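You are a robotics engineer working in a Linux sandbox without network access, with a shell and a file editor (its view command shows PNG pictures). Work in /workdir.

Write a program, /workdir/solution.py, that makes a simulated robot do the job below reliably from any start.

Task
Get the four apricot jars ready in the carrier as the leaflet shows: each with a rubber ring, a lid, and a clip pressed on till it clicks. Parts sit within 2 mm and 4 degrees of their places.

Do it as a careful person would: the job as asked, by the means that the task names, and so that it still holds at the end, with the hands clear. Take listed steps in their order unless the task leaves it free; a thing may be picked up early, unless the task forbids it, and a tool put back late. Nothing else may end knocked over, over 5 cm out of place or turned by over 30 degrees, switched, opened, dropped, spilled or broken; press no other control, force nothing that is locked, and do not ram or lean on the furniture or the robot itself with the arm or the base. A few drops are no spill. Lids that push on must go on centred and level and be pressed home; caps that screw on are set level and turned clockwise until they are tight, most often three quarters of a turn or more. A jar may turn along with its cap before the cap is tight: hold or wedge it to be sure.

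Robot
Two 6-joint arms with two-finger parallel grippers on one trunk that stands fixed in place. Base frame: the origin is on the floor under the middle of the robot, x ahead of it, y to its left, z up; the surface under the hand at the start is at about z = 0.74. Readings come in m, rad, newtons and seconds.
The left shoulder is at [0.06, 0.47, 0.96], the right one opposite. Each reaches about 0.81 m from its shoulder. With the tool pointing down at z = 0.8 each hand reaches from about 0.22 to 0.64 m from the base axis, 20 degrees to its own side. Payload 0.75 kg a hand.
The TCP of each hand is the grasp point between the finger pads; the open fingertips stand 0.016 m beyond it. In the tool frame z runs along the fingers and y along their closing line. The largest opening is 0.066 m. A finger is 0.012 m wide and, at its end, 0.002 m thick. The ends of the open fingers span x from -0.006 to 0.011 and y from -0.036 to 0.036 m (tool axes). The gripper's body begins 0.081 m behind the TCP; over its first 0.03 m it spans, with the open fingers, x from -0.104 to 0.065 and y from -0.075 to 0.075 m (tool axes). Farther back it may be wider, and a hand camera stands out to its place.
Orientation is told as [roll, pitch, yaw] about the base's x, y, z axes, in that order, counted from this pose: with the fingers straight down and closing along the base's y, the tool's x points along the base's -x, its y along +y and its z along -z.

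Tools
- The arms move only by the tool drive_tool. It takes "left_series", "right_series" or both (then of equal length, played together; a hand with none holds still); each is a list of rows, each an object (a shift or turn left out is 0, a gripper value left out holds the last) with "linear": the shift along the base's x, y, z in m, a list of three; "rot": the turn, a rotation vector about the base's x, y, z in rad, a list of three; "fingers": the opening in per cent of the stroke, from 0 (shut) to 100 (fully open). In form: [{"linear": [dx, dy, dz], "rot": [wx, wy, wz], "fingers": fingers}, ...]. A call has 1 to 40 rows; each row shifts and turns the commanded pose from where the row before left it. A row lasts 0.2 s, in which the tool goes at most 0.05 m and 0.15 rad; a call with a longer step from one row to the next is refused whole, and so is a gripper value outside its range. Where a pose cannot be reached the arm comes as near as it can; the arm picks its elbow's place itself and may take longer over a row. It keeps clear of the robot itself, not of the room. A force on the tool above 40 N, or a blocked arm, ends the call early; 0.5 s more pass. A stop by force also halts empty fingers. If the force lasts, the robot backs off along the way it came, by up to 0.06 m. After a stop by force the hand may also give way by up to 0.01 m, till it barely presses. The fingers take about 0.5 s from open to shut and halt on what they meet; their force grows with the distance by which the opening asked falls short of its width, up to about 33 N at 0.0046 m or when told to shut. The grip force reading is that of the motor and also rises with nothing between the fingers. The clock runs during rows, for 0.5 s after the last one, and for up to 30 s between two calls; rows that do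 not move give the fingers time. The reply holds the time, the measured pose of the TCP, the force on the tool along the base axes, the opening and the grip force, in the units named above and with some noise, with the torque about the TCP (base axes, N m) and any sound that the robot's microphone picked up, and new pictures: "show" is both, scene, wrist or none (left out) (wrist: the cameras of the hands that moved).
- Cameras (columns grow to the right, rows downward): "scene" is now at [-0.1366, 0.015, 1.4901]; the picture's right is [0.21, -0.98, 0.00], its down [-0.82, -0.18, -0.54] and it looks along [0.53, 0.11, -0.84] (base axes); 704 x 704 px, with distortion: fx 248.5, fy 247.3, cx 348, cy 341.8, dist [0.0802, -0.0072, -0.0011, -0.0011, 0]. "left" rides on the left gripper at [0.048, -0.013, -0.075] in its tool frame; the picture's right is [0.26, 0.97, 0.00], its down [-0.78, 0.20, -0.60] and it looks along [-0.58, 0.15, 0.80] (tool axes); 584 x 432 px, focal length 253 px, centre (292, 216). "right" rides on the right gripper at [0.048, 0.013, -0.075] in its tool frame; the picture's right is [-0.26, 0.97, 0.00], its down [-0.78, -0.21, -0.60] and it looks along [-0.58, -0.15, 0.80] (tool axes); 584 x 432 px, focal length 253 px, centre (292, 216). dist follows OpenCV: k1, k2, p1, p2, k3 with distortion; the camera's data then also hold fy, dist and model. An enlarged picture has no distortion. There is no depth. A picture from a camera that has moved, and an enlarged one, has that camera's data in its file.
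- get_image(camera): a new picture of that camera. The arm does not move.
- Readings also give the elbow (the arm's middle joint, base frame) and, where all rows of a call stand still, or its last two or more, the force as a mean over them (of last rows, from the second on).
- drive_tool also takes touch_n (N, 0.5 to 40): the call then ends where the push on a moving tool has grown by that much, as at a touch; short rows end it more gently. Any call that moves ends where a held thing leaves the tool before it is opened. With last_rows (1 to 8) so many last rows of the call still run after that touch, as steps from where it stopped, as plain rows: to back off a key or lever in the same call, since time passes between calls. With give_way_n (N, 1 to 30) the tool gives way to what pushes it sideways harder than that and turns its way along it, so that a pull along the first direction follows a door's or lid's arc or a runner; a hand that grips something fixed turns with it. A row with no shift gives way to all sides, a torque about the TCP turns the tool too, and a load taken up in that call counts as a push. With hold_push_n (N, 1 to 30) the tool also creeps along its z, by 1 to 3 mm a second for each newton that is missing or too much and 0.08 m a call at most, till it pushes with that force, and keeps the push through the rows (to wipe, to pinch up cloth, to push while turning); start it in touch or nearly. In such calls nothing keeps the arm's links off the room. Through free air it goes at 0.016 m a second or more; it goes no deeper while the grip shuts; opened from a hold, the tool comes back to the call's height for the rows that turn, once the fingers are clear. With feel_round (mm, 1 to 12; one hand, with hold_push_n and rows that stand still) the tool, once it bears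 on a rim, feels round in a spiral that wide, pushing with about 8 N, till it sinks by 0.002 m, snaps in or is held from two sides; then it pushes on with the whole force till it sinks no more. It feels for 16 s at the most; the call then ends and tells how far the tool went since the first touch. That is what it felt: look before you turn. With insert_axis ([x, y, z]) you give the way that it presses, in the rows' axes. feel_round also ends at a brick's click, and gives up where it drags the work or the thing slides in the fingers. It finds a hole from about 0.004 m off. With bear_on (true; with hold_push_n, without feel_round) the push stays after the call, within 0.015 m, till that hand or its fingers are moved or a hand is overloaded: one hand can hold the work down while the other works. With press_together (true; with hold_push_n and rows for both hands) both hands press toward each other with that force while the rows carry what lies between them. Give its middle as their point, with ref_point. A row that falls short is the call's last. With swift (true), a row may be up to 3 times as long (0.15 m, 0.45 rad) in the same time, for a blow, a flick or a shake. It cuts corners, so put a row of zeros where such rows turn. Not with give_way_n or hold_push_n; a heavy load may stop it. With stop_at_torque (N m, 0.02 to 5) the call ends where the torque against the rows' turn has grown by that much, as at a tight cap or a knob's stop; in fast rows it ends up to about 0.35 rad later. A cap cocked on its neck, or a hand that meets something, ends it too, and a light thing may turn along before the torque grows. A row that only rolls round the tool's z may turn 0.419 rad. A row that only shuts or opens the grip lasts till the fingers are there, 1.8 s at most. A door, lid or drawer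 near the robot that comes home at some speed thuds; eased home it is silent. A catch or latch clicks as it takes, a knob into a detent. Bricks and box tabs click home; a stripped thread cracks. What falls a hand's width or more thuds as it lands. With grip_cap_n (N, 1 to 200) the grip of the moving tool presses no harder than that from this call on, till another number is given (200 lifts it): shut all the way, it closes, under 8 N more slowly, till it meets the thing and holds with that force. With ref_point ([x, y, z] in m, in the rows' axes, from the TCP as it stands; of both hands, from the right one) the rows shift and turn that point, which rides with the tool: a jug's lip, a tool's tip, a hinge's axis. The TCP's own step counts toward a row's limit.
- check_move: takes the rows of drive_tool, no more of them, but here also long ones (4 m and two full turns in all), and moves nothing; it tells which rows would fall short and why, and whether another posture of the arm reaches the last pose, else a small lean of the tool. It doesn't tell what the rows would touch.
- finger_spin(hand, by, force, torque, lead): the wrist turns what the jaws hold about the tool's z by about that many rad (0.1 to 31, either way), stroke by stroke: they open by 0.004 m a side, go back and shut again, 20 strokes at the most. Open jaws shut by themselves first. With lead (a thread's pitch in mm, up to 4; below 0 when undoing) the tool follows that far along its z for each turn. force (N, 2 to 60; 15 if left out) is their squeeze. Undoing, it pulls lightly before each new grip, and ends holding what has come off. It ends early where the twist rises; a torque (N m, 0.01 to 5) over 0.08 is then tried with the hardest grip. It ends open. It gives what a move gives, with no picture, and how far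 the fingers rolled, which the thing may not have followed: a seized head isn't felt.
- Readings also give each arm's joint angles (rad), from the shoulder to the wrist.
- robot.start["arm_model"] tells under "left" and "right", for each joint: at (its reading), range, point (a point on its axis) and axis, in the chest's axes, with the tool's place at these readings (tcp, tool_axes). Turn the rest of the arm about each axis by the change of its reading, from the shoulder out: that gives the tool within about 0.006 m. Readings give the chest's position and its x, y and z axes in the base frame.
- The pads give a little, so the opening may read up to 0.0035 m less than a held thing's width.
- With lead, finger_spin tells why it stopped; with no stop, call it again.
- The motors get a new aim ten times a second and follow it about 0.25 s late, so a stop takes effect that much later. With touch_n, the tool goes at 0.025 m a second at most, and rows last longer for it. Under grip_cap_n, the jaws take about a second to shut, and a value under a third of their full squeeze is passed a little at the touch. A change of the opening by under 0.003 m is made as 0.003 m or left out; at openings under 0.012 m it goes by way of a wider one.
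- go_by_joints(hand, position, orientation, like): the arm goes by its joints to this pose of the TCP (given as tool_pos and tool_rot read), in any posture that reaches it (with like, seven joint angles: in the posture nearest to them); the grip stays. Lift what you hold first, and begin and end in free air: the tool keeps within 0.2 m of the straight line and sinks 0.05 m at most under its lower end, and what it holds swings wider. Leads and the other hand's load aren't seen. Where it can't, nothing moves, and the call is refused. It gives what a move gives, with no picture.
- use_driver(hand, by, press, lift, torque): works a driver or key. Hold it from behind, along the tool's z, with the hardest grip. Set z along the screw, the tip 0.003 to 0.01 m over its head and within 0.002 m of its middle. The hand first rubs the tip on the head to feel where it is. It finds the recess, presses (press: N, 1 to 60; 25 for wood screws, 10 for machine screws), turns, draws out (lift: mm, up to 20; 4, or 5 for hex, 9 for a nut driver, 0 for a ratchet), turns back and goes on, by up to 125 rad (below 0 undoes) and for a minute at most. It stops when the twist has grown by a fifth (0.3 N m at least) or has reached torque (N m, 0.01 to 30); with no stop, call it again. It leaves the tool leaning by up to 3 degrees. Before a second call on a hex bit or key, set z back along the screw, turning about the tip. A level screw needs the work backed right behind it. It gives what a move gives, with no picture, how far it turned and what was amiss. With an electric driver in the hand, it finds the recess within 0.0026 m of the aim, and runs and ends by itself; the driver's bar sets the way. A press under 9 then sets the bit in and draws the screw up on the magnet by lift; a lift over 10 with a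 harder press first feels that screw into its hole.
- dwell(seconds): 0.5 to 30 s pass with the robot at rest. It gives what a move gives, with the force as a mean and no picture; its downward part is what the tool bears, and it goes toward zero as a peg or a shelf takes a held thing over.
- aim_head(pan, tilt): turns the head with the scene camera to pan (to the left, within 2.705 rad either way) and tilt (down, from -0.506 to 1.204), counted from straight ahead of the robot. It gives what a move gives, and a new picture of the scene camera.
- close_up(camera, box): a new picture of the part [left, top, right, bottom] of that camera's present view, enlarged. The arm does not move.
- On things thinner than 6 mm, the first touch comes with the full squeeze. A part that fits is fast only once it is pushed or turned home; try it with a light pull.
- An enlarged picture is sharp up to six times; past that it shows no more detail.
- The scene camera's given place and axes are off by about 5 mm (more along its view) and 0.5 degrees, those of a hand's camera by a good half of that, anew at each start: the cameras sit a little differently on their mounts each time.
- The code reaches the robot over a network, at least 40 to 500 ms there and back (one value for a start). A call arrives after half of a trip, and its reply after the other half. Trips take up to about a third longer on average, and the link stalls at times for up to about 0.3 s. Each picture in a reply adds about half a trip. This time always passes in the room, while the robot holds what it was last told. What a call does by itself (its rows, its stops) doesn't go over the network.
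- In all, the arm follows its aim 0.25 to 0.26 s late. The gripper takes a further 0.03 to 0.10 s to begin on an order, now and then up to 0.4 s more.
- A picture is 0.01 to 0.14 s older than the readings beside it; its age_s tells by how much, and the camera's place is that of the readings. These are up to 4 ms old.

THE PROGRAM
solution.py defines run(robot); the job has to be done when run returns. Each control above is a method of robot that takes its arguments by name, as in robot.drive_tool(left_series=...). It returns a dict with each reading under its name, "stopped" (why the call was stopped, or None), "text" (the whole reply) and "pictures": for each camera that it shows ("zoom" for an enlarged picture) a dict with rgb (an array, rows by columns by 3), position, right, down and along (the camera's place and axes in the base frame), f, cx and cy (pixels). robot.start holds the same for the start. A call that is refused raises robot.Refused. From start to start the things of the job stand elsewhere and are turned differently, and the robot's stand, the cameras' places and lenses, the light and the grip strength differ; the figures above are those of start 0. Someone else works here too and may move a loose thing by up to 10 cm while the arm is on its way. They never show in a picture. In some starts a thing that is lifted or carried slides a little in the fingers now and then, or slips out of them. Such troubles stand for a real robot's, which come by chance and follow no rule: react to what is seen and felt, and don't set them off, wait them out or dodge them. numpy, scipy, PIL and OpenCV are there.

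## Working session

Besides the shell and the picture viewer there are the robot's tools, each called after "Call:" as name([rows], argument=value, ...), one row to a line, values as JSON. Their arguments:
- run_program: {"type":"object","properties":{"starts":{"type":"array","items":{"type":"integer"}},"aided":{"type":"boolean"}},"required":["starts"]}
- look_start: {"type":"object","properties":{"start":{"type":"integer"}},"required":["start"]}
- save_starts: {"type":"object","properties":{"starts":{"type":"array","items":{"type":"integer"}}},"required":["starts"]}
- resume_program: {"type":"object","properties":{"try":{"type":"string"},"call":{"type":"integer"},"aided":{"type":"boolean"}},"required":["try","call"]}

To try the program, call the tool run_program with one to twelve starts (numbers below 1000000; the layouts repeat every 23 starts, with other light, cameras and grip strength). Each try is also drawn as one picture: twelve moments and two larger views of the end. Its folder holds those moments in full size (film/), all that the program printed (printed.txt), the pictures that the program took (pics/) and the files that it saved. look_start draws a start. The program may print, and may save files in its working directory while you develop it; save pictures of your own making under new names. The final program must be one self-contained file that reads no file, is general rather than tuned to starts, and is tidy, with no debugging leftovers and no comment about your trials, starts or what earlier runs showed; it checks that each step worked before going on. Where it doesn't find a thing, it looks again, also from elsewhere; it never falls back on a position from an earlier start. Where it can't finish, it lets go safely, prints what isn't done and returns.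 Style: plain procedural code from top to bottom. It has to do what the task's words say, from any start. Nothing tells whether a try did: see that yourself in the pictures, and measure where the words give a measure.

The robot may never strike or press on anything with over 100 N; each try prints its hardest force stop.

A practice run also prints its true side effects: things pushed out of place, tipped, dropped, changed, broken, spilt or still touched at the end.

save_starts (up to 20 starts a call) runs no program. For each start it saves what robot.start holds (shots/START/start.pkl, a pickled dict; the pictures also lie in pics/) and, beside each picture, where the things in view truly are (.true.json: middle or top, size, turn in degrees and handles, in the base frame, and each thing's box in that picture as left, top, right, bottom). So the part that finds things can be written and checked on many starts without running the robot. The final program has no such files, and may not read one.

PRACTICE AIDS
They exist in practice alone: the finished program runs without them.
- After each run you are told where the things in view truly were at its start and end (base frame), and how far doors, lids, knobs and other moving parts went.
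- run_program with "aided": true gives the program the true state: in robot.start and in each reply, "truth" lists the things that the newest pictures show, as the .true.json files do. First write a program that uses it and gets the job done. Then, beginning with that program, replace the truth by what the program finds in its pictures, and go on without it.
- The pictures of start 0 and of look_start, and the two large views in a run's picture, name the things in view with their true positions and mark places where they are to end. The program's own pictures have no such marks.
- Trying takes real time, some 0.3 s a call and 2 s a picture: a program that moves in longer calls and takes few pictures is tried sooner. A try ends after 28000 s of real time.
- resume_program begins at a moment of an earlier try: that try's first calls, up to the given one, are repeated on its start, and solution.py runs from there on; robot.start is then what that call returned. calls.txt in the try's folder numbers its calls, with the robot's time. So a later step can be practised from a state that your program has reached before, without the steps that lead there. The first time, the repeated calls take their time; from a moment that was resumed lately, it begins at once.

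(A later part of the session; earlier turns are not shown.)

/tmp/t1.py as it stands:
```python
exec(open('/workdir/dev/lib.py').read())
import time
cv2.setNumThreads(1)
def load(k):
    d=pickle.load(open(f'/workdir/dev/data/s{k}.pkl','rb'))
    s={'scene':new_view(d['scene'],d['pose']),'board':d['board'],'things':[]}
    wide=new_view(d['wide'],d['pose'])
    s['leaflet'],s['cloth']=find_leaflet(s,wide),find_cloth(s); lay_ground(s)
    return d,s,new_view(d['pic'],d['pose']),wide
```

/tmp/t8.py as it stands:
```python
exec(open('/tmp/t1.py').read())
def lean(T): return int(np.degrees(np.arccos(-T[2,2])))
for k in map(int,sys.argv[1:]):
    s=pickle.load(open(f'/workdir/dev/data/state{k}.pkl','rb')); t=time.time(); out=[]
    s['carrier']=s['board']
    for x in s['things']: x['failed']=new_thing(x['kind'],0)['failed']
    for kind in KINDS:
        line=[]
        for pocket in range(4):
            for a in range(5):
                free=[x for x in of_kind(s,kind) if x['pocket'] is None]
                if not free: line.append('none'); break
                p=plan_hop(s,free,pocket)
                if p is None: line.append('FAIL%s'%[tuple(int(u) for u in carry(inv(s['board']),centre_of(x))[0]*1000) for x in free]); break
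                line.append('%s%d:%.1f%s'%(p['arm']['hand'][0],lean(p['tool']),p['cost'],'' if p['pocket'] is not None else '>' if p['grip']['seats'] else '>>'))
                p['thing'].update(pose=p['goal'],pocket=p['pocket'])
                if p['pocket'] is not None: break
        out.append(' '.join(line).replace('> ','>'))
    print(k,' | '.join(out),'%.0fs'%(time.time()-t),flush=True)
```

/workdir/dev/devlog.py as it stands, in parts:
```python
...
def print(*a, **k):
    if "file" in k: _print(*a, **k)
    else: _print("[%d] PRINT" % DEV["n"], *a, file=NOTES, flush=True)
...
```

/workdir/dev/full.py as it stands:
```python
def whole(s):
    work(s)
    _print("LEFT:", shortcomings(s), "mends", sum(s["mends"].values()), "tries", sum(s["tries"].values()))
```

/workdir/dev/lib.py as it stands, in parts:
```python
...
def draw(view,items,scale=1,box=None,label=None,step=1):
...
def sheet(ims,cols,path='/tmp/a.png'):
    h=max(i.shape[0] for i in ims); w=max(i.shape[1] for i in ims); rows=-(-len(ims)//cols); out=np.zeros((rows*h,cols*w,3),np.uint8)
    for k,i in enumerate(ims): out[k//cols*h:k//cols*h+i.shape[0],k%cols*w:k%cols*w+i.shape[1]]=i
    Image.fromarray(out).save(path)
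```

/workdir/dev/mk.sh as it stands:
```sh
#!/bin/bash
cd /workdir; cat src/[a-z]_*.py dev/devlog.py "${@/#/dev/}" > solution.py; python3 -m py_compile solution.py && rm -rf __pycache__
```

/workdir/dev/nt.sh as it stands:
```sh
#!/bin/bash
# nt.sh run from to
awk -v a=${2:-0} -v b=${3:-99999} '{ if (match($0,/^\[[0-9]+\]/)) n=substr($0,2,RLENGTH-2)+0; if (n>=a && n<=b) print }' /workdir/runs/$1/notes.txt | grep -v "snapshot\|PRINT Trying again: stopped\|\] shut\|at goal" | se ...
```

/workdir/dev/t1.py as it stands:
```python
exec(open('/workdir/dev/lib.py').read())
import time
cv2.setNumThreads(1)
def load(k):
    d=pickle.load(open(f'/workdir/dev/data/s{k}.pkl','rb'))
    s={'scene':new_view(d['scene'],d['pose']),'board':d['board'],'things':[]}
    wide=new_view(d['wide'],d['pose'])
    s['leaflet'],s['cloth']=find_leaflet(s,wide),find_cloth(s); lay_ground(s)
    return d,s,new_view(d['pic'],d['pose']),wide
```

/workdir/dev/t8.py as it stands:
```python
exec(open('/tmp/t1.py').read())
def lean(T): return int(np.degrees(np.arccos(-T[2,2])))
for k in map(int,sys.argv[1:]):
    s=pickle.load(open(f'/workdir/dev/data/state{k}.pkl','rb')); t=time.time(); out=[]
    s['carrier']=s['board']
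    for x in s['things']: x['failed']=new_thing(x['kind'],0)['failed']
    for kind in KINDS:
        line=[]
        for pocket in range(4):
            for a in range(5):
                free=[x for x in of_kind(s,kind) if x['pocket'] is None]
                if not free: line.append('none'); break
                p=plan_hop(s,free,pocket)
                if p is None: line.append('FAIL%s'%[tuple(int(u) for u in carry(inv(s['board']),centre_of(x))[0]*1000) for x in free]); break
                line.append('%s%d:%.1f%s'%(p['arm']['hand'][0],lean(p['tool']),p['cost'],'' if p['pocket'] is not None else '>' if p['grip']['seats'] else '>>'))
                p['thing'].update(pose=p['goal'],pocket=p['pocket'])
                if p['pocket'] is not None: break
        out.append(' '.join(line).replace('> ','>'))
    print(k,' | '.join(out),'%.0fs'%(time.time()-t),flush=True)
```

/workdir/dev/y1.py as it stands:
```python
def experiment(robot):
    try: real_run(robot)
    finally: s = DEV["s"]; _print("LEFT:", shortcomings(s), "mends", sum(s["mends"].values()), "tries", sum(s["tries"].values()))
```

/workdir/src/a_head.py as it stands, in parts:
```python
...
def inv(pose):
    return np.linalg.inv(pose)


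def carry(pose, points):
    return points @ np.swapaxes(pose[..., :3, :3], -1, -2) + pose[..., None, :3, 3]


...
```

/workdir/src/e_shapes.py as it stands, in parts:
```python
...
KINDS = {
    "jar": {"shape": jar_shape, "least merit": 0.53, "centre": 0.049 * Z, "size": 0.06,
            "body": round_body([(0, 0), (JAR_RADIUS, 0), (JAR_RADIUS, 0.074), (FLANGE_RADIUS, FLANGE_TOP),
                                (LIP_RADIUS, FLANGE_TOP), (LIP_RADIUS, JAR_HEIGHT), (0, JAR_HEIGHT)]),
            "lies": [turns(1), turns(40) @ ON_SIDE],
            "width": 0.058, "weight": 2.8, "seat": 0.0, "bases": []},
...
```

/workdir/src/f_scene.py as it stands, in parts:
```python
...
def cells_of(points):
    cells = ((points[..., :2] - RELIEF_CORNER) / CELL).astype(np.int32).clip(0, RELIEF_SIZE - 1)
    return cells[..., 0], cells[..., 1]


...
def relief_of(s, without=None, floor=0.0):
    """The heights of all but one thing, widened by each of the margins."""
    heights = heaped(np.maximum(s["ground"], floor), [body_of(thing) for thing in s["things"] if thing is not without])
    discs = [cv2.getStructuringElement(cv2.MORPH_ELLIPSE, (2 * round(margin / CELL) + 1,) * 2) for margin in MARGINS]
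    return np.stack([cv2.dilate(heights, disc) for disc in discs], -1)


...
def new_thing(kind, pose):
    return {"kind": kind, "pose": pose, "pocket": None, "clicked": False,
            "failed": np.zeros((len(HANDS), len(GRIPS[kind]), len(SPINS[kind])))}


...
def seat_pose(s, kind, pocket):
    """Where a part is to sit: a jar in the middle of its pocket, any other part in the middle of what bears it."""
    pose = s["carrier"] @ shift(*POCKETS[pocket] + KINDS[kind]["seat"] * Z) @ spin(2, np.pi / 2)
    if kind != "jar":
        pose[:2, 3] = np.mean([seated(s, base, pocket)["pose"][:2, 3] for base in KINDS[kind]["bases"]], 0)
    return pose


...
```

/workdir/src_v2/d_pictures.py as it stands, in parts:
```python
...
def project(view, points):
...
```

```bash
cd /workdir && python3 - <<'EOF'
s=open('dev/t8.py').read()
s=s.replace("for x in free]); break","for x in free]); free[0].update(pose=seat_pose(s,kind,pocket),pocket=pocket); break")
s=s.replace("if not free: line.append('none'); break","if not free: line.append('none'); s['things'].append(dict(new_thing(kind,seat_pose(s,kind,pocket)),pocket=pocket)); break")
open('dev/t8.py','w').write(s)
EOF
cp dev/t8.py /tmp/; (python3 /tmp/t8.py 12 13 14 15 16 17 > /tmp/p1.txt 2>&1 &  python3 /tmp/t8.py 18 19 20 21 22 > /tmp/p2.txt 2>&1; wait); cat /tmp/p1.txt /tmp/p2.txt
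```

```text
12 l59:1.8 l29:0.1 l30:0.1 l14:0.0 | r47:1.1 r11:3.3>l27:0.3 r29:0.3 r52:1.3 | r47:1.5 r14:3.7>l27:0.7 r29:0.7 FAIL[(95, -327, 8)] | l51:2.8 l45:4.1 r18:2.5 l12:3.3 5s
13 l0:3.5>r44:0.5 l29:0.1 l29:0.1 l46:16.2>l38:1.2 | r36:0.4 r53:1.8 r21:0.2 r36:0.5 | r36:0.8 r52:2.3 r21:0.6 r37:0.4 | l30:3.9 l37:0.9 r14:3.1 l36:4.1 9s
14 l14:3.1>r30:0.1 l44:0.6 l44:0.7 l29:0.1 | r29:0.3 r42:0.7 r11:0.2 r27:0.3 | r13:0.7 r42:1.1 r27:0.1 r27:0.7 | l14:4.1>r45:1.1 l51:1.7 l13:4.8>r38:1.2 l41:3.7 8s
15 l0:3.1>r30:0.1 l44:0.7 l44:0.8 l29:0.1 | r29:0.3 r47:0.8 r11:0.2 r29:0.3 | r29:0.7 r47:1.3 r11:0.6 r29:0.7 | l3:4.1>r45:1.1 l37:1.9 r32:3.5 l14:2.6 7s
16 l0:3.1>r30:0.1 l44:0.6 l45:0.8 l45:1.2 | r29:0.3 r47:0.8 r11:0.2 r29:0.3 | r28:0.7 r47:1.3 r29:0.1 r29:0.7 | r39:3.5 l30:4.3 l4:4.7>r45:1.1 l16:3.1 7s
17 l14:4.1>r51:1.0 l29:0.1 l45:1.2 l50:12.8>l38:1.3 | r42:0.6 r52:3.5 r21:0.2 r42:0.6 | r32:1.0 r36:3.6 r21:0.6 r42:1.0 | r31:2.1 l32:1.6 l30:2.0 l38:7.0>l45:1.1 7s
18 l0:3.1>r30:0.1 l44:0.7 l44:0.8 l30:0.1 | r27:0.3 r42:0.7 r11:0.2 r27:0.2 | r27:0.7 r42:1.1 r11:0.6 r27:0.7 | r41:1.1 l51:1.7 l9:4.3>r45:1.1 l33:3.4 7s
19 l29:0.1 l14:0.0 l40:1.8 l46:10.3>l45:1.2 | r53:3.5 r28:3.3>l14:0.2 r42:0.6 r48:4.2>l0:0.2 | l41:0.9 r1:3.0>l21:0.0 r42:1.0 r27:3.7>l0:0.6 | l44:1.2 l43:1.9 l49:7.5>l14:2.6 l0:8.4>>l14:2.9 8s
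20 l0:3.1>r29:0.1 l15:4.5>r51:1.5 l15:3.0>r0:0.0 l29:0.1 | r27:0.2 r36:0.5 r12:0.2 r22:0.2 | r27:0.7 r24:0.8 r36:0.2 r37:0.4 | r29:0.9 l3:4.3>r38:1.3 r49:4.5 l15:5.5 13s
21 l0:3.1>r29:0.1 l0:4.1>r45:1.1 l30:3.1>r0:0.0 l45:1.2 | r21:0.2 r36:0.4 r0:0.2 r21:0.2 | r21:0.6 r27:0.8 r0:0.6 r21:0.6 | r49:1.6 l2:4.8>r38:1.2 l38:5.2>r45:1.1 none 12s
22 l37:0.3 l14:0.1 l14:0.0 l39:1.5 | r47:1.0 r21:3.2>l21:0.2 r30:0.3 r52:1.3 | r47:1.4 l48:2.8 r29:0.7 r52:1.8 | l24:2.0 l2:4.1>l45:1.1 r44:4.0 l0:6.3>l14:2.7 7s
```

```bash
cd /workdir && cat > /tmp/a8.py <<'EOF'
exec(open('/tmp/t1.py').read())
d,s0,view,wide=load(12)
s=pickle.load(open('/workdir/dev/data/state12.pkl','rb'))
for t in s['things']:
    if t['kind'] in('lid','ring'): p=inv(s['board'])@t['pose']; print(t['kind'],(p[:3,3]*1000).round(),p[:3,2].round(2))
c=project(view,carry(s['board'],np.array([0.07,-0.3,0]))[0])
im=draw(view,[(KINDS[t['kind']]['shape'],t['pose']) for t in s['things']],2,np.r_[c-[220,150],c+[220,150]])
sheet([im],1)
r=relief_of(s); c=cells_of(carry(s['board'],np.array([0.095,-0.327,0]))[0])
print(((s['ground'][c[0]-40:c[0]+41:8,c[1]-40:c[1]+41:8]-s['board'][2,3])*1000).round().astype(int))
EOF
python3 /tmp/a8.py; python3 -c "
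import json,glob
for t in json.load(open(glob.glob('/workdir/shots/12/pics/*scene*.true.json')[0]))['things'] if 0 else (lambda d: d['things'] if isinstance(d,dict) else d)(json.load(open(glob.glob('/workdir/shots/12/pics/*scene*.true.json')[0]))):
    if 'lid' in t['name'] or 'carrier' in t['name']: print(t['name'],t['centre'],t.get('tilt'))"
```

```text
jar carrier [0.54, 0.075, 0.764] 0
tin lid [0.645, -0.255, 0.754] 0
tin lid [0.573, -0.255, 0.754] 0
tin lid [0.497, -0.255, 0.754] 0
tin lid [0.497, -0.175, 0.754] 0Traceback (most recent call last):
  File "/tmp/a8.py", line 2, in <module>
    d,s0,view,wide=load(12)
                   ~~~~^^^^
  File "<string>", line 8, in load
  File "<string>", line 956, in lay_ground
KeyError: 'carrier'
```

View /tmp/a.png

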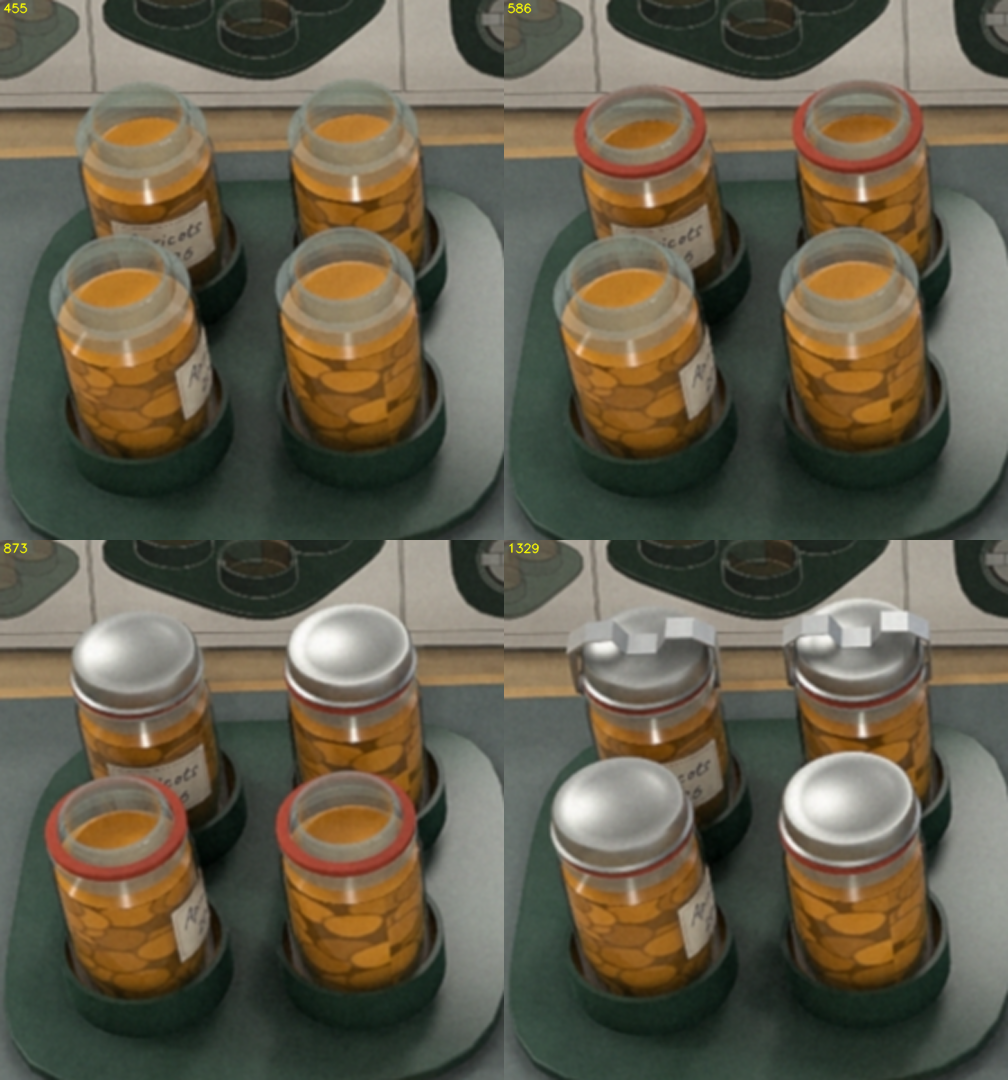

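```bash
cd /workdir && sed -i "s/'board':d\['board'\],/'board':d['board'],'carrier':d['board'],/" dev/t1.py && cp dev/t1.py /tmp/ && bash dev/mk.sh full.py y1.py
```

```text
(no output)
```

Call:
run_program(starts=[23,24,25,32,35,42,43,44], aided=true)

```text
start 23: the program ran to its end; ended at 1497 s after 753 calls; force stops 0; side effects: none; picture: runs/036_start23/film.png
truly, at the start (base frame, m): jar carrier middle [0.54, 0.025, 0.764], turned -90.0 degrees; apricot jar middle [0.615, 0.225, 0.798], turned -90.0 degrees; rubber ring middle [0.645, -0.14, 0.761], turned -90.0 degrees; tin lid middle [0.694, -0.31, 0.752], turned 29.0 degrees; apricot jar middle [0.622, 0.485, 0.768], turned -4.0 degrees; rubber ring middle [0.645, -0.215, 0.761], turned -90.0 degrees; tin lid middle [0.573, -0.305, 0.754], turned -90.0 degrees; apricot jar middle [0.525, 0.225, 0.798], turned -90.0 degrees; rubber ring middle [0.573, -0.14, 0.761], turned -90.0 degrees; tin lid middle [0.497, -0.305, 0.754], turned -90.0 degrees; apricot jar middle [0.521, 0.347, 0.798], turned -167.0 degrees; rubber ring middle [0.573, -0.215, 0.761], turned -90.0 degrees; tin lid middle [0.497, -0.225, 0.754], turned -90.0 degrees; spring clip middle [0.42, 0.176, 0.753], turned -91.0 degrees; spring clip middle [0.455, 0.26, 0.767], turned -90.0 degrees; spring clip middle [0.439, 0.386, 0.755], turned -113.0 degrees
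truly, at the end (base frame, m): jar carrier middle [0.54, 0.025, 0.764], turned -90.0 degrees; apricot jar middle [0.495, -0.02, 0.806], turned -153.0 degrees; tin lid middle [0.585, -0.019, 0.854], turned 61.0 degrees; apricot jar middle [0.494, 0.071, 0.806], turned -64.0 degrees; tin lid middle [0.495, -0.02, 0.854], turned -32.0 degrees; apricot jar middle [0.585, 0.071, 0.806], turned 165.0 degrees; tin lid middle [0.585, 0.071, 0.854], turned -135.0 degrees; apricot jar middle [0.584, -0.019, 0.806], turned 93.0 degrees; tin lid middle [0.494, 0.071, 0.854], turned 29.0 degrees; spring clip middle [0.494, 0.071, 0.854], turned 90.0 degrees; spring clip middle [0.585, 0.071, 0.854], turned 90.0 degrees; spring clip middle [0.495, -0.02, 0.854], turned 89.0 degrees; spring clip middle [0.584, -0.019, 0.854], turned 90.0 degrees
LEFT: [] mends 5 tries 20
calls 753 pictures 177 real 1801 s cpu 94 s rss 253 MB

start 24: the program ran to its end; ended at 1470 s after 741 calls; force stops 0; side effects: none; picture: runs/036_start24/film.png
truly, at the start (base frame, m): jar carrier middle [0.54, -0.025, 0.764], turned -90.0 degrees; apricot jar middle [0.768, 0.247, 0.768], turned -98.0 degrees; rubber ring middle [0.645, -0.19, 0.761], turned -90.0 degrees; tin lid middle [0.656, -0.366, 0.754], turned 5.0 degrees; apricot jar middle [0.546, 0.191, 0.798], turned -89.0 degrees; rubber ring middle [0.645, -0.265, 0.761], turned -90.0 degrees; tin lid middle [0.573, -0.355, 0.754], turned -90.0 degrees; apricot jar middle [0.653, 0.353, 0.798], turned -47.0 degrees; rubber ring middle [0.573, -0.19, 0.761], turned -90.0 degrees; tin lid middle [0.478, -0.388, 0.754], turned 75.0 degrees; apricot jar middle [0.522, 0.285, 0.798], turned -136.0 degrees;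 rubber ring middle [0.573, -0.265, 0.761], turned -90.0 degrees; tin lid middle [0.477, -0.241, 0.754], turned -12.0 degrees; spring clip middle [0.455, 0.135, 0.767], turned -90.0 degrees; spring clip middle [0.405, 0.31, 0.746], turned -84.0 degrees; spring clip middle [0.455, 0.285, 0.767], turned -90.0 degrees
truly, at the end (base frame, m): jar carrier middle [0.54, -0.025, 0.764], turned -90.0 degrees; apricot jar middle [0.493, 0.02, 0.806], turned -78.0 degrees; tin lid middle [0.584, -0.069, 0.854], turned 51.0 degrees; apricot jar middle [0.494, -0.07, 0.806], turned -43.0 degrees; rubber ring middle [0.583, 0.02, 0.847], turned -19.0 degrees; tin lid middle [0.493, -0.07, 0.854], turned -178.0 degrees; apricot jar middle [0.584, 0.02, 0.806], turned -1.0 degrees; tin lid middle [0.584, 0.02, 0.854], turned 17.0 degrees; apricot jar middle [0.584, -0.07, 0.806], turned 15.0 degrees; rubber ring middle [0.583, -0.07, 0.847], turned -46.0 degrees; tin lid middle [0.493, 0.02, 0.854], turned 95.0 degrees; spring clip middle [0.584, 0.02, 0.854], turned -90.0 degrees; spring clip middle [0.584, -0.07, 0.854], turned 90.0 degrees; spring clip middle [0.494, -0.07, 0.854], turned 89.0 degrees; spring clip middle [0.493, 0.02, 0.854], turned 90.0 degrees
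LEFT: [] mends 1 tries 23
calls 741 pictures 187 real 1676 s cpu 108 s rss 237 MB

start 25: the program ran to its end; ended at 1706 s after 865 calls; force stops 1, the hardest at 40 N; side effects: none; picture: runs/036_start25/film.png
truly, at the start (base frame, m): jar carrier middle [0.54, 0.075, 0.764], turned -90.0 degrees; apricot jar middle [0.606, 0.537, 0.768], turned 1.0 degrees; rubber ring middle [0.645, -0.09, 0.761], turned -90.0 degrees; tin lid middle [0.678, -0.259, 0.754], turned -23.0 degrees; apricot jar middle [0.615, 0.365, 0.798], turned -90.0 degrees; rubber ring middle [0.645, -0.165, 0.761], turned -90.0 degrees; tin lid middle [0.57, -0.278, 0.754], turned -1.0 degrees; apricot jar middle [0.772, 0.344, 0.768], turned -96.0 degrees; rubber ring middle [0.573, -0.09, 0.761], turned -90.0 degrees; tin lid middle [0.485, -0.271, 0.754], turned -109.0 degrees; apricot jar middle [0.525, 0.365, 0.798], turned -90.0 degrees; rubber ring middle [0.573, -0.165, 0.761], turned -90.0 degrees; tin lid middle [0.428, -0.168, 0.754], turned -120.0 degrees; spring clip middle [0.599, 0.288, 0.755], turned 13.0 degrees; spring clip middle [0.455, 0.31, 0.767], turned -90.0 degrees; spring clip middle [0.397, 0.385, 0.752], turned -18.0 degrees
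truly, at the end (base frame, m): jar carrier middle [0.54, 0.075, 0.764], turned -90.0 degrees; apricot jar middle [0.585, 0.12, 0.806], turned 100.0 degrees; tin lid middle [0.497, 0.12, 0.854], turned 33.0 degrees; apricot jar middle [0.585, 0.031, 0.806], turned -77.0 degrees; tin lid middle [0.585, 0.031, 0.854], turned 106.0 degrees; apricot jar middle [0.496, 0.12, 0.806], turned -89.0 degrees; tin lid middle [0.494, 0.032, 0.854], turned 26.0 degrees; apricot jar middle [0.495, 0.031, 0.806], turned -131.0 degrees; tin lid middle [0.586, 0.121, 0.854], turned -58.0 degrees; spring clip middle [0.495, 0.031, 0.854], turned 90.0 degrees; spring clip middle [0.585, 0.12, 0.854], turned 90.0 degrees; spring clip middle [0.585, 0.031, 0.854], turned 90.0 degrees; spring clip middle [0.496, 0.12, 0.854], turned 89.0 degrees
LEFT: [] mends 5 tries 24
calls 865 pictures 214 real 1934 s cpu 122 s rss 242 MB

start 32: the program ran to its end; ended at 2322 s after 1169 calls; force stops 0; side effects: none; picture: runs/036_start32/film.png
truly, at the start (base frame, m): jar carrier middle [0.54, 0.125, 0.764], turned -90.0 degrees; apricot jar middle [0.615, 0.325, 0.798], turned -90.0 degrees; rubber ring middle [0.645, -0.04, 0.761], turned -90.0 degrees; tin lid middle [0.645, -0.205, 0.754], turned -90.0 degrees; apricot jar middle [0.681, 0.474, 0.798], turned 107.0 degrees; rubber ring middle [0.645, -0.115, 0.761], turned -90.0 degrees; tin lid middle [0.573, -0.205, 0.754], turned -90.0 degrees; apricot jar middle [0.525, 0.325, 0.798], turned -90.0 degrees; rubber ring middle [0.573, -0.04, 0.761], turned -90.0 degrees; tin lid middle [0.497, -0.205, 0.754], turned -90.0 degrees; apricot jar middle [0.532, 0.501, 0.798], turned 97.0 degrees; rubber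 ring middle [0.573, -0.115, 0.761], turned -90.0 degrees; tin lid middle [0.411, -0.141, 0.751], turned -116.0 degrees; spring clip middle [0.408, 0.321, 0.752], turned -29.0 degrees; spring clip middle [0.401, 0.498, 0.746], turned -92.0 degrees; spring clip middle [0.466, 0.399, 0.755], turned -173.0 degrees
truly, at the end (base frame, m): jar carrier middle [0.54, 0.125, 0.764], turned -90.0 degrees; apricot jar middle [0.585, 0.169, 0.806], turned -31.0 degrees; rubber ring middle [0.496, 0.169, 0.847], turned -104.0 degrees; tin lid middle [0.645, -0.205, 0.754], turned -90.0 degrees; apricot jar middle [0.496, 0.169, 0.806], turned 61.0 degrees; tin lid middle [0.497, 0.169, 0.854], turned 13.0 degrees; apricot jar middle [0.585, 0.079, 0.806], turned -165.0 degrees; rubber ring middle [0.585, 0.17, 0.847], turned 4.0 degrees; tin lid middle [0.496, 0.079, 0.854], turned 20.0 degrees; apricot jar middle [0.497, 0.079, 0.806], turned -70.0 degrees; rubber ring middle [0.586, 0.079, 0.847], turned -29.0 degrees; tin lid middle [0.585, 0.08, 0.854], turned -64.0 degrees; spring clip middle [0.496, 0.169, 0.854], turned 89.0 degrees; spring clip middle [0.401, 0.498, 0.746], turned -92.0 degrees; spring clip middle [0.497, 0.079, 0.854], turned 90.0 degrees; spring clip middle [0.585, 0.079, 0.854], turned 90.0 degrees
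LEFT: ['the far left pocket has no jar', 'the far left pocket has no ring', 'the far left pocket has no lid', 'the far left pocket has no clip'] mends 14 tries 36
calls 1169 pictures 316 real 2645 s cpu 248 s rss 262 MB

start 35: the program ran to its end; ended at 1756 s after 856 calls; force stops 0; side effects: none; picture: runs/036_start35/film.png
truly, at the start (base frame, m): jar carrier middle [0.54, 0.075, 0.764], turned -90.0 degrees; apricot jar middle [0.666, 0.343, 0.798], turned 99.0 degrees; rubber ring middle [0.645, -0.09, 0.761], turned -90.0 degrees; tin lid middle [0.645, -0.255, 0.754], turned -90.0 degrees; apricot jar middle [0.62, 0.431, 0.798], turned -123.0 degrees; rubber ring middle [0.645, -0.165, 0.761], turned -90.0 degrees; tin lid middle [0.573, -0.255, 0.754], turned -90.0 degrees; apricot jar middle [0.525, 0.275, 0.798], turned -90.0 degrees; rubber ring middle [0.573, -0.09, 0.761], turned -90.0 degrees; tin lid middle [0.497, -0.255, 0.754], turned -90.0 degrees; apricot jar middle [0.525, 0.365, 0.798], turned -90.0 degrees; rubber ring middle [0.573, -0.165, 0.761], turned -90.0 degrees; tin lid middle [0.497, -0.175, 0.754], turned -90.0 degrees; spring clip middle [0.553, 0.459, 0.754], turned -86.0 degrees; spring clip middle [0.4, 0.342, 0.751], turned -67.0 degrees; spring clip middle [0.492, 0.441, 0.755], turned 35.0 degrees
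truly, at the end (base frame, m): jar carrier middle [0.54, 0.075, 0.764], turned -90.0 degrees; apricot jar middle [0.585, 0.12, 0.806], turned 158.0 degrees; tin lid middle [0.645, -0.255, 0.754], turned -90.0 degrees; apricot jar middle [0.585, 0.031, 0.806], turned -138.0 degrees; tin lid middle [0.584, 0.032, 0.854], turned 0.0 degrees; apricot jar middle [0.494, 0.12, 0.806], turned 91.0 degrees; rubber ring middle [0.585, 0.12, 0.847], turned 13.0 degrees; tin lid middle [0.495, 0.121, 0.854], turned -135.0 degrees; apricot jar middle [0.495, 0.03, 0.806], turned -16.0 degrees; tin lid middle [0.495, 0.03, 0.854], turned 14.0 degrees; spring clip middle [0.494, 0.12, 0.854], turned 90.0 degrees; spring clip middle [0.585, 0.031, 0.854], turned 90.0 degrees; spring clip middle [0.492, 0.441, 0.755], turned 35.0 degrees; spring clip middle [0.495, 0.03, 0.854], turned 89.0 degrees
LEFT: ['the far left pocket has no ring', 'the far left pocket has no lid', 'the far left pocket has no clip'] mends 11 tries 31
calls 856 pictures 232 real 1942 s cpu 115 s rss 236 MB

start 42: the program ran to its end; ended at 2925 s after 1193 calls; force stops 1, the hardest at 40 N; side effects: none; picture: runs/036_start42/film.png
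truly, at the start (base frame, m): jar carrier middle [0.54, 0.125, 0.764], turned -90.0 degrees; apricot jar middle [0.615, 0.325, 0.798], turned -90.0 degrees; rubber ring middle [0.645, -0.04, 0.761], turned -90.0 degrees; tin lid middle [0.648, -0.195, 0.754], turned 158.0 degrees; apricot jar middle [0.599, 0.586, 0.769], turned 173.0 degrees; rubber ring middle [0.645, -0.115, 0.761], turned -90.0 degrees; tin lid middle [0.573, -0.205, 0.754], turned -90.0 degrees; apricot jar middle [0.766, 0.42, 0.768], turned 83.0 degrees; rubber ring middle [0.573, -0.04, 0.761], turned -90.0 degrees; tin lid middle [0.472, -0.268, 0.752], turned -83.0 degrees; apricot jar middle [0.512, 0.331, 0.798], turned 155.0 degrees; rubber ring middle [0.573, -0.115, 0.761], turned -90.0 degrees; tin lid middle [0.412, -0.095, 0.752], turned 27.0 degrees; spring clip middle [0.426, 0.32, 0.755], turned 74.0 degrees; spring clip middle [0.407, 0.377, 0.76], turned 17.0 degrees; spring clip middle [0.415, 0.475, 0.753], turned -157.0 degrees
truly, at the end (base frame, m): jar carrier middle [0.539, 0.125, 0.764], turned -90.0 degrees; apricot jar middle [0.584, 0.081, 0.806], turned -148.0 degrees; tin lid middle [0.646, -0.196, 0.754], turned 158.0 degrees; apricot jar middle [0.494, 0.079, 0.806], turned 103.0 degrees; tin lid middle [0.493, 0.079, 0.854], turned 12.0 degrees; apricot jar middle [0.493, 0.171, 0.806], turned 23.0 degrees; rubber ring middle [0.583, 0.17, 0.847], turned -128.0 degrees; tin lid middle [0.494, 0.171, 0.854], turned -122.0 degrees; apricot jar middle [0.583, 0.169, 0.806], turned -95.0 degrees; tin lid middle [0.584, 0.082, 0.854], turned 70.0 degrees; spring clip middle [0.426, 0.32, 0.755], turned 74.0 degrees; spring clip middle [0.493, 0.171, 0.854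], turned -90.0 degrees; spring clip middle [0.494, 0.079, 0.854], turned 90.0 degrees; spring clip middle [0.584, 0.081, 0.854], turned 90.0 degrees
LEFT: ['the far left pocket has no jar', 'the far left pocket has no ring', 'the far left pocket has no lid', 'the far left pocket has no clip'] mends 12 tries 40
calls 1193 pictures 329 real 3057 s cpu 306 s rss 267 MB

start 43: the program ran to its end; ended at 4015 s after 1761 calls; force stops 7, the hardest at 40 N; side effects: none; picture: runs/036_start43/film.png
truly, at the start (base frame, m): jar carrier middle [0.54, -0.075, 0.764], turned -90.0 degrees; apricot jar middle [0.615, 0.125, 0.798], turned -90.0 degrees; rubber ring middle [0.645, -0.24, 0.761], turned -90.0 degrees; tin lid middle [0.693, -0.405, 0.752], turned -96.0 degrees; apricot jar middle [0.604, 0.269, 0.798], turned -133.0 degrees; rubber ring middle [0.645, -0.315, 0.761], turned -90.0 degrees; tin lid middle [0.61, -0.388, 0.754], turned -173.0 degrees; apricot jar middle [0.525, 0.125, 0.798], turned -90.0 degrees; rubber ring middle [0.573, -0.24, 0.761], turned -90.0 degrees; tin lid middle [0.497, -0.405, 0.754], turned -90.0 degrees; apricot jar middle [0.514, 0.295, 0.798], turned -7.0 degrees; rubber ring middle [0.573, -0.315, 0.761], turned -90.0 degrees; tin lid middle [0.429, -0.292, 0.754], turned -176.0 degrees; spring clip middle [0.45, 0.066, 0.755], turned -54.0 degrees; spring clip middle [0.399, 0.221, 0.746], turned -89.0 degrees; spring clip middle [0.491, 0.212, 0.755], turned 42.0 degrees
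truly, at the end (base frame, m): jar carrier middle [0.541, -0.075, 0.764], turned -90.0 degrees; apricot jar middle [0.496, -0.028, 0.806], turned -100.0 degrees; tin lid middle [0.584, -0.029, 0.854], turned -130.0 degrees; apricot jar middle [0.585, -0.03, 0.806], turned 48.0 degrees; tin lid middle [0.496, -0.029, 0.854], turned -71.0 degrees; apricot jar middle [0.495, -0.12, 0.806], turned -153.0 degrees; rubber ring middle [0.587, -0.12, 0.847], turned -153.0 degrees; tin lid middle [0.495, -0.12, 0.854], turned -31.0 degrees; apricot jar middle [0.587, -0.12, 0.806], turned 158.0 degrees; tin lid middle [0.431, -0.292, 0.754], turned -176.0 degrees; spring clip middle [0.451, 0.066, 0.755], turned -54.0 degrees; spring clip middle [0.585, -0.03, 0.854], turned 90.0 degrees; spring clip middle [0.492, 0.212, 0.755], turned 42.0 degrees; spring clip middle [0.495, -0.12, 0.854], turned -90.0 degrees
LEFT: ['the far right pocket has no ring', 'the far right pocket has no lid', 'the far right pocket has no clip', 'the near left pocket has no jar', 'the near left pocket has no ring', 'the near left pocket has no lid', 'the near left pocket has no clip'] mends 13 tries 58
calls 1761 pictures 424 real 4398 s cpu 353 s rss 280 MB

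start 44: the program ran to its end; ended at 1437 s after 711 calls; force stops 0; side effects: none; picture: runs/036_start44/film.png
truly, at the start (base frame, m): jar carrier middle [0.54, -0.075, 0.764], turned -90.0 degrees; apricot jar middle [0.504, 0.378, 0.769], turned 5.0 degrees; rubber ring middle [0.645, -0.24, 0.761], turned -90.0 degrees; tin lid middle [0.676, -0.402, 0.754], turned -30.0 degrees; apricot jar middle [0.653, 0.203, 0.798], turned 168.0 degrees; rubber ring middle [0.645, -0.315, 0.761], turned -90.0 degrees; tin lid middle [0.559, -0.431, 0.754], turned 93.0 degrees; apricot jar middle [0.509, 0.13, 0.798], turned -107.0 degrees; rubber ring middle [0.573, -0.24, 0.761], turned -90.0 degrees; tin lid middle [0.495, -0.352, 0.754], turned -113.0 degrees; apricot jar middle [0.525, 0.215, 0.798], turned -90.0 degrees; rubber ring middle [0.573, -0.315, 0.761], turned -90.0 degrees; tin lid middle [0.409, -0.343, 0.751], turned 33.0 degrees; spring clip middle [0.586, 0.184, 0.755], turned -105.0 degrees; spring clip middle [0.408, 0.202, 0.746], turned -86.0 degrees; spring clip middle [0.455, 0.235, 0.767], turned -90.0 degrees
truly, at the end (base frame, m): jar carrier middle [0.54, -0.075, 0.764], turned -90.0 degrees; apricot jar middle [0.496, -0.03, 0.806], turned 172.0 degrees; rubber ring middle [0.495, -0.03, 0.847], turned -50.0 degrees; tin lid middle [0.496, -0.03, 0.854], turned -45.0 degrees; apricot jar middle [0.495, -0.119, 0.806], turned -117.0 degrees; tin lid middle [0.584, -0.03, 0.854], turned -117.0 degrees; apricot jar middle [0.584, -0.03, 0.806], turned 58.0 degrees; tin lid middle [0.495, -0.119, 0.854], turned -53.0 degrees; apricot jar middle [0.585, -0.121, 0.806], turned -135.0 degrees; tin lid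 middle [0.584, -0.121, 0.854], turned -145.0 degrees; spring clip middle [0.584, -0.03, 0.854], turned 90.0 degrees; spring clip middle [0.495, -0.119, 0.854], turned 90.0 degrees; spring clip middle [0.496, -0.03, 0.854], turned -89.0 degrees; spring clip middle [0.585, -0.121, 0.854], turned 90.0 degrees
LEFT: [] mends 2 tries 23
calls 711 pictures 186 real 1684 s cpu 122 s rss 252 MB
```

```bash
cd /workdir; grep -n "PRINT\|SEAT.* 0\.[0-5]\|STOPPED" runs/036_start35/notes.txt | cut -c1-160 | head -30; echo; n=$(grep -m1 "not where it was put" runs/036_start35/notes.txt | sed 's/\[\([0-9]*\)\].*/\1/'); bash dev/nt.sh 036_start35 $((n-45)) $((n+25))
```

```text
11:[112] SEAT jar 0 0.67 (-1.6 0.6) tw 0.0 jar (-1.6 0.6) TRUE (-1.0 0.0 0.0) tilt 0 yaw -138 jar (-1.0 0.0 0.0)
21:[145] SEAT jar 1 0.66 (-0.4 -0.3) tw 0.0 jar (-0.4 -0.3) TRUE (-0.0 0.0 0.0) tilt 0 yaw 159 jar (-0.0 0.0 0.0)
26:[170] SEAT jar 0 0.68 (0.1 0.8) tw 0.0 jar (0.1 0.8) TRUE (1.0 1.0 0.0) tilt 0 yaw -138 jar (1.0 1.0 0.0)
36:[208] SEAT jar 2 0.70 (-0.8 1.1) tw 0.0 jar (-0.8 1.1) TRUE (-1.0 1.0 0.0) tilt 0 yaw -15 jar (-1.0 1.0 0.0)
45:[240] SEAT jar 3 0.71 (-1.5 1.0) tw 0.0 jar (-1.5 1.0) TRUE (-1.0 1.0 0.0) tilt 0 yaw 89 jar (-1.0 1.0 0.0)
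49:[263] SEAT jar 3 0.73 (0.6 -0.0) tw 0.0 jar (0.6 -0.0) TRUE (1.0 0.0 0.0) tilt 0 yaw 90 jar (1.0 0.0 0.0)
59:[295] SEAT ring 0 0.84 (1.1 -0.2) tw 0.0 jar (-0.1 1.0) TRUE (1.0 1.0 0.4) tilt 0 yaw -150 jar (1.0 1.0 0.0)
78:[360] PRINT Setback: the ring does not sit right
79:[364] SEAT jar 1 0.61 (1.7 -0.6) tw 0.0 jar (1.7 -0.6) TRUE (-0.0 0.0 0.0) tilt 0 yaw 159 jar (-0.0 0.0 0.0)
82:[381] SEAT jar 1 0.67 (-2.2 1.0) tw 0.0 jar (-2.2 1.0) TRUE (-1.0 1.0 0.0) tilt 0 yaw 159 jar (-1.0 1.0 0.0)
86:[402] SEAT jar 1 0.61 (2.0 -0.2) tw 0.0 jar (2.0 -0.2) TRUE (1.0 0.0 0.0) tilt 0 yaw 159 jar (1.0 0.0 0.0)
89:[420] SEAT jar 1 0.64 (-1.9 0.8) tw 0.0 jar (-1.9 0.8) TRUE (-1.0 1.0 0.0) tilt 0 yaw 158 jar (-1.0 1.0 0.0)
93:[446] SEAT jar 3 0.73 (-1.6 -1.0) tw 0.0 jar (-1.6 -1.0) TRUE (-1.0 -1.0 0.0) tilt 0 yaw 90 jar (-1.0 -1.0 0.0)
97:[470] PRINT Setback: no grip reaches the ring
99:[476] PRINT Setback: no grip reaches the ring
101:[482] PRINT Setback: no grip reaches the ring
103:[488] PRINT Setback: no grip reaches the ring
105:[494] PRINT Setback: no grip reaches the ring
107:[500] PRINT Setback: no grip reaches the ring
109:[506] PRINT Setback: no grip reaches the ring
111:[512] PRINT Setback: no grip reaches the ring
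113:[518] PRINT Setback: no grip reaches the ring
115:[524] PRINT Setback: no grip reaches the ring
117:[530] PRINT Setback: no grip reaches the ring
119:[536] PRINT Setback: no grip reaches the ring
121:[542] PRINT Setback: no grip reaches the ring
122:[546] PRINT Setback: no grip reaches the jar in its pocket
124:[551] PRINT Setback: no grip reaches the ring
125:[555] SEAT jar 1 0.63 (0.1 0.4) tw 0.0 jar (0.1 0.4) TRUE (-0.0 0.0 0.0) tilt 0 yaw 158 jar (-0.0 0.0 0.0)
135:[584] SEAT ring 2 0.71 (0.4 -0.4) tw 0.0 jar (-1.2 1.1) TRUE (-1.0 1.0 0.4) tilt 0 yaw -104 jar (-1.0 1.0 0.0)
```

```bash
cd /workdir; for r in 32 42 43; do echo == $r; grep "PRINT\|STOPPED" runs/036_start$r/notes.txt | cut -c1-110 | sed 's/PRINT Setback: //' | awk '{k=$0; sub(/^\[[0-9]+\] /,"",k); if(k==p){c++}else{if(c)printf(" x%d",c+1); printf("\n%s",$0); c=0}; p=k}'; echo; done
```

```text
== 32

[718] the lid does not go into its place
[735] the ring is not where it was put
[741] the jar is not where it was put
[800] no jar is found x3
[1169] PRINT Not done: the far left pocket has no jar; the far left pocket has no ring; the far left pocket ha
== 42

[177] STOPPED stopped in row 6 (left hand): the force on the tool passed its limit at 40 N (the readings are f
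[178] stopped in row 6 (left hand): the force on the tool passed its limit at 40 N (the reading
[253] the jar does not go into its place
[531] the lid is not where it seemed to be
[603] the lid does not sit right
[609] the ring is not where it was put
[615] the jar is not where it was put
[705] no jar is found x3
[1052] the lid is not seen under the clip
[1193] PRINT Not done: the far left pocket has no jar; the far left pocket has no ring; the far left pocket ha
== 43

[281] STOPPED stopped in row 7 (left hand): the force on the tool passed its limit at 40 N (the readings are f
[282] stopped in row 7 (left hand): the force on the tool passed its limit at 40 N (the reading
[309] STOPPED stopped in row 4 (left hand): the force on the tool passed its limit at 40 N (the readings are f
[310] stopped in row 4 (left hand): the force on the tool passed its limit at 40 N (the reading
[337] STOPPED stopped in row 5 (left hand): the force on the tool passed its limit at 40 N (the readings are f
[338] stopped in row 5 (left hand): the force on the tool passed its limit at 40 N (the reading
[361] STOPPED stopped in row 6 (left hand): the force on the tool passed its limit at 40 N (the readings are f
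[362] stopped in row 6 (left hand): the force on the tool passed its limit at 40 N (the reading
[390] STOPPED stopped in row 4 (left hand): the force on the tool passed its limit at 40 N (the readings are f
[391] stopped in row 4 (left hand): the force on the tool passed its limit at 40 N (the reading
[420] STOPPED stopped in row 4 (left hand): the force on the tool passed its limit at 40 N (the readings are f
[421] stopped in row 4 (left hand): the force on the tool passed its limit at 40 N (the reading
[447] STOPPED stopped in row 4 (left hand): the force on the tool passed its limit at 40 N (the readings are f
[448] stopped in row 4 (left hand): the force on the tool passed its limit at 40 N (the reading
[522] the ring does not sit right
[550] no grip reaches the ring x15
[687] the ring does not go into its place
[935] the lid does not go into its place
[949] the ring is not where it was put
[955] the jar is not where it was put
[1020] no jar is found x2
[1117] the clip does not go into its place
[1122] the right hand does not come free x2
[1175] the clip does not go into its place x4
[1761] PRINT Not done: the far right pocket has no ring; the far right pocket has no lid; the far right pocket
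```

```bash
cd /workdir; bash dev/nt.sh 036_start35 320 364;bash dev/nt.sh 036_start35 465 471; echo; bash dev/nt.sh 036_start32 690 742; echo; bash dev/nt.sh 036_start42 575 616; echo; bash dev/nt.sh 036_start43 490 551;  bash dev/nt.sh 036_start43 915 956
```

```text
[323] see ring 0.76 moved (0.5 0.5 -0.5) err (0.5 0.7 -1.1) tilt 0/0 
[323] PLAN ring 1 @-215,1,-8 t0 left 10 15 tilt 22 cost 0.2 seat
[326] hover ring 0.67/0.69 moved (-0.5 -0.3 0.1) err (-0.0 0.3 -1.0) tilt 0/0 
[334] hold ring 0.62 (-0.7 1.1 2.3 -22.5 6.5 9.1) err (1.0 -0.4 -2.7) tilt 6/8 
[334] base jar 0.61 107 (-0.1 -0.3 -0.1) err (-0.3 -0.4 -0.2) tilt 0/0 
[341] landed 6 (1.4 -0.4 3.4)
[348] landed 6 (0.7 -0.8 2.9)
[355] landed 6 (0.3 -0.1 -0.1)
[360] see ring 0.64 moved (-1.6 -1.2 5.1) err (0.2 -0.4 -0.3) tilt 11/12 
[360] inspect ring (2.0 5.1) 10.8 TRUE (-2.0 -1.0 5.4) tilt 12 yaw 14
[360] PRINT Setback: the ring does not sit right
[364] SEAT jar 1 0.61 (1.7 -0.6) tw 0.0 jar (1.7 -0.6) TRUE (-0.0 0.0 0.0) tilt 0 yaw 159 jar (-0.0 0.0 0.0)
[470] see ring 0.61 moved (2.1 1.8 -5.2) err (0.2 0.5 -0.5) tilt 0/0 
[470] PRINT Setback: no grip reaches the ring

[695] hold lid 0.59 (-1.7 -0.2 -0.3 -96.5 -245.4 -25.9) err (0.9 -0.4 -1.3) tilt 15/1 
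[699] hold lid 0.80 (1.9 -0.3 -2.7 -60.1 19.0 -35.6) err (0.7 0.8 3.0) tilt 4/14 
[699] base jar 0.00 0 (0.0 0.0 0.0) err (1.3 0.2 -0.0) tilt 0/0 
[718] NOT LANDED (0.3 -0.8 3.1) F [ 4. -4.  9.] open 52.8
[718] PRINT Setback: the lid does not go into its place
[733] SEAT ring 1 0.22 (-0.2 0.3) tw 0.0 jar (-0.4 1.2) TRUE (2.0 1.0 0.4) tilt 0 yaw 5 jar (2.0 0.0 0.0)
[735] see ring 0.15 moved (-6.1 -1.1 1.6) err (-7.9 -0.6 1.2) tilt 10/0 
[735] PRINT Setback: the ring is not where it was put
[739] SEAT jar 1 0.36 (-0.4 1.2) tw 0.0 jar (-0.4 1.2) TRUE (2.0 0.0 0.0) tilt 0 yaw -31 jar (2.0 0.0 0.0)
[741] see jar 0.40 moved (1.2 -0.6 -0.6) err (-0.5 0.6 -0.6) tilt 9/0 
[741] PRINT Setback: the jar is not where it was put

[583] hold lid 0.73 (0.7 -0.6 0.5 -60.1 -13.6 -16.1) err (1.1 0.8 1.1) tilt 4/0 
[583] base jar 0.50 4 (3.2 0.8 -0.0) err (4.3 1.0 -0.0) tilt 0/0 
[597] landed 11 (0.6 0.7 1.9)
[603] see lid 0.55 moved (0.2 -2.0 5.9) err (0.3 4.2 2.1) tilt 2/9 
[603] inspect lid (1.9 5.9) 1.8 TRUE (-1.0 -6.0 3.8) tilt 9 yaw -51
[603] PRINT Setback: the lid does not sit right
[607] SEAT ring 1 0.30 (0.3 -0.1) tw 0.0 jar (-1.0 -0.3) TRUE (-1.0 0.0 0.4) tilt 0 yaw -129 jar (-1.0 -1.0 0.0)
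[609] see ring 0.27 moved (0.1 -0.3 -0.0) err (0.5 -0.3 -0.4) tilt 0/0 
[609] PRINT Setback: the ring is not where it was put
[613] SEAT jar 1 0.45 (-1.0 -0.3) tw 0.0 jar (-1.0 -0.3) TRUE (-1.0 -1.0 0.0) tilt 0 yaw -95 jar (-1.0 -1.0 0.0)
[615] see jar 0.36 moved (23.5 -14.4 -25.1) err (23.7 -13.2 -25.1) tilt 103/0 
[615] PRINT Setback: the jar is not where it was put

[492] see jar 0.73 moved (-1.0 0.8 -0.4) err (0.0 -0.2 -0.4) tilt 0/0 
[492] inspect jar (1.3 0.4) 0.0 TRUE (-1.0 1.0 0.0) tilt 0 yaw -100
[496] SEAT jar 3 0.71 (-1.0 1.1) tw 0.0 jar (-1.0 1.1) TRUE (-1.0 1.0 0.0) tilt 0 yaw -100 jar (-1.0 1.0 0.0)
[498] see ring 0.89 moved (-1.2 0.2 2.2) err (0.3 -0.4 0.6) tilt 1/0 
[498] PLAN ring 0 @33,-165,13 t1 right 3 18 tilt 27 cost 0.2 seat
[501] hover ring 0.59/0.59 moved (0.3 0.6 -0.7) err (0.5 0.2 -0.1) tilt 0/0 
[510] hold ring 0.58 (1.2 -1.0 4.5 98.1 -113.1 52.1) err (2.4 -0.1 -4.4) tilt 6/6 
[513] hold ring 0.58 (0.1 0.1 0.1 19.5 -12.6 11.7) err (3.0 -0.1 -4.1) tilt 7/14 
[513] base jar 0.71 52 (0.4 -0.4 -0.0) err (-0.4 -0.2 -0.0) tilt 0/0 
[522] see ring 0.71 moved (-1.6 0.5 4.7) err (0.5 -0.4 -0.7) tilt 14/12 
[522] inspect ring (1.7 4.7) 13.8 TRUE (-2.0 1.0 5.4) tilt 12 yaw -154
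[522] PRINT Setback: the ring does not sit right
[526] SEAT jar 0 0.58 (2.3 -0.3) tw 0.0 jar (2.3 -0.3) TRUE (1.0 0.0 0.0) tilt 0 yaw 158 jar (1.0 0.0 0.0)
[537] landed 6 (1.4 -0.2 1.0)
[538] recentre 0 (-0.9 -1.2 0.0) twist 0.0
[548] SEAT jar 0 0.59 (-1.1 -0.7) tw 0.0 jar (-1.1 -0.7) TRUE (-1.0 -1.0 0.0) tilt 0 yaw 158 jar (-1.0 -1.0 0.0)
[548] SEAT jar 2 0.61 (-1.5 0.1) tw 0.0 jar (-1.5 0.1) TRUE (-1.0 0.0 0.0) tilt 0 yaw -152 jar (-1.0 0.0 0.0)
[550] see ring 0.67 moved (0.6 -1.1 -4.7) err (-0.9 0.4 -0.3) tilt 1/0 
[550] PRINT Setback: no grip reaches the ring
[917] hold lid 0.84 (1.3 0.1 0.4 -1.1 7.7 0.5) err (-0.7 0.8 -0.3) tilt 1/0 
[917] base jar 0.68 50 (0.2 0.4 0.0) err (-0.4 1.5 0.0) tilt 0/0 
[935] NOT LANDED (-1.2 -1.8 -1.8) F [5. 5. 2.] open 51.8
[935] PRINT Setback: the lid does not go into its place
[947] SEAT ring 3 0.20 (0.5 0.1) tw 0.0 jar (-0.7 1.1) TRUE (1.0 1.0 0.4) tilt 0 yaw -43 jar (1.0 1.0 0.0)
[949] see ring 0.13 moved (-4.5 -4.5 -4.2) err (-5.6 -4.3 -4.6) tilt 15/0 
[949] PRINT Setback: the ring is not where it was put
[953] SEAT jar 3 0.52 (-0.7 1.1) tw 0.0 jar (-0.7 1.1) TRUE (1.0 1.0 0.0) tilt 0 yaw -100 jar (1.0 1.0 0.0)
[955] see jar 0.41 moved (0.5 0.7 7.7) err (-1.1 0.8 7.7) tilt 6/0 
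[955] PRINT Setback: the jar is not where it was put
```

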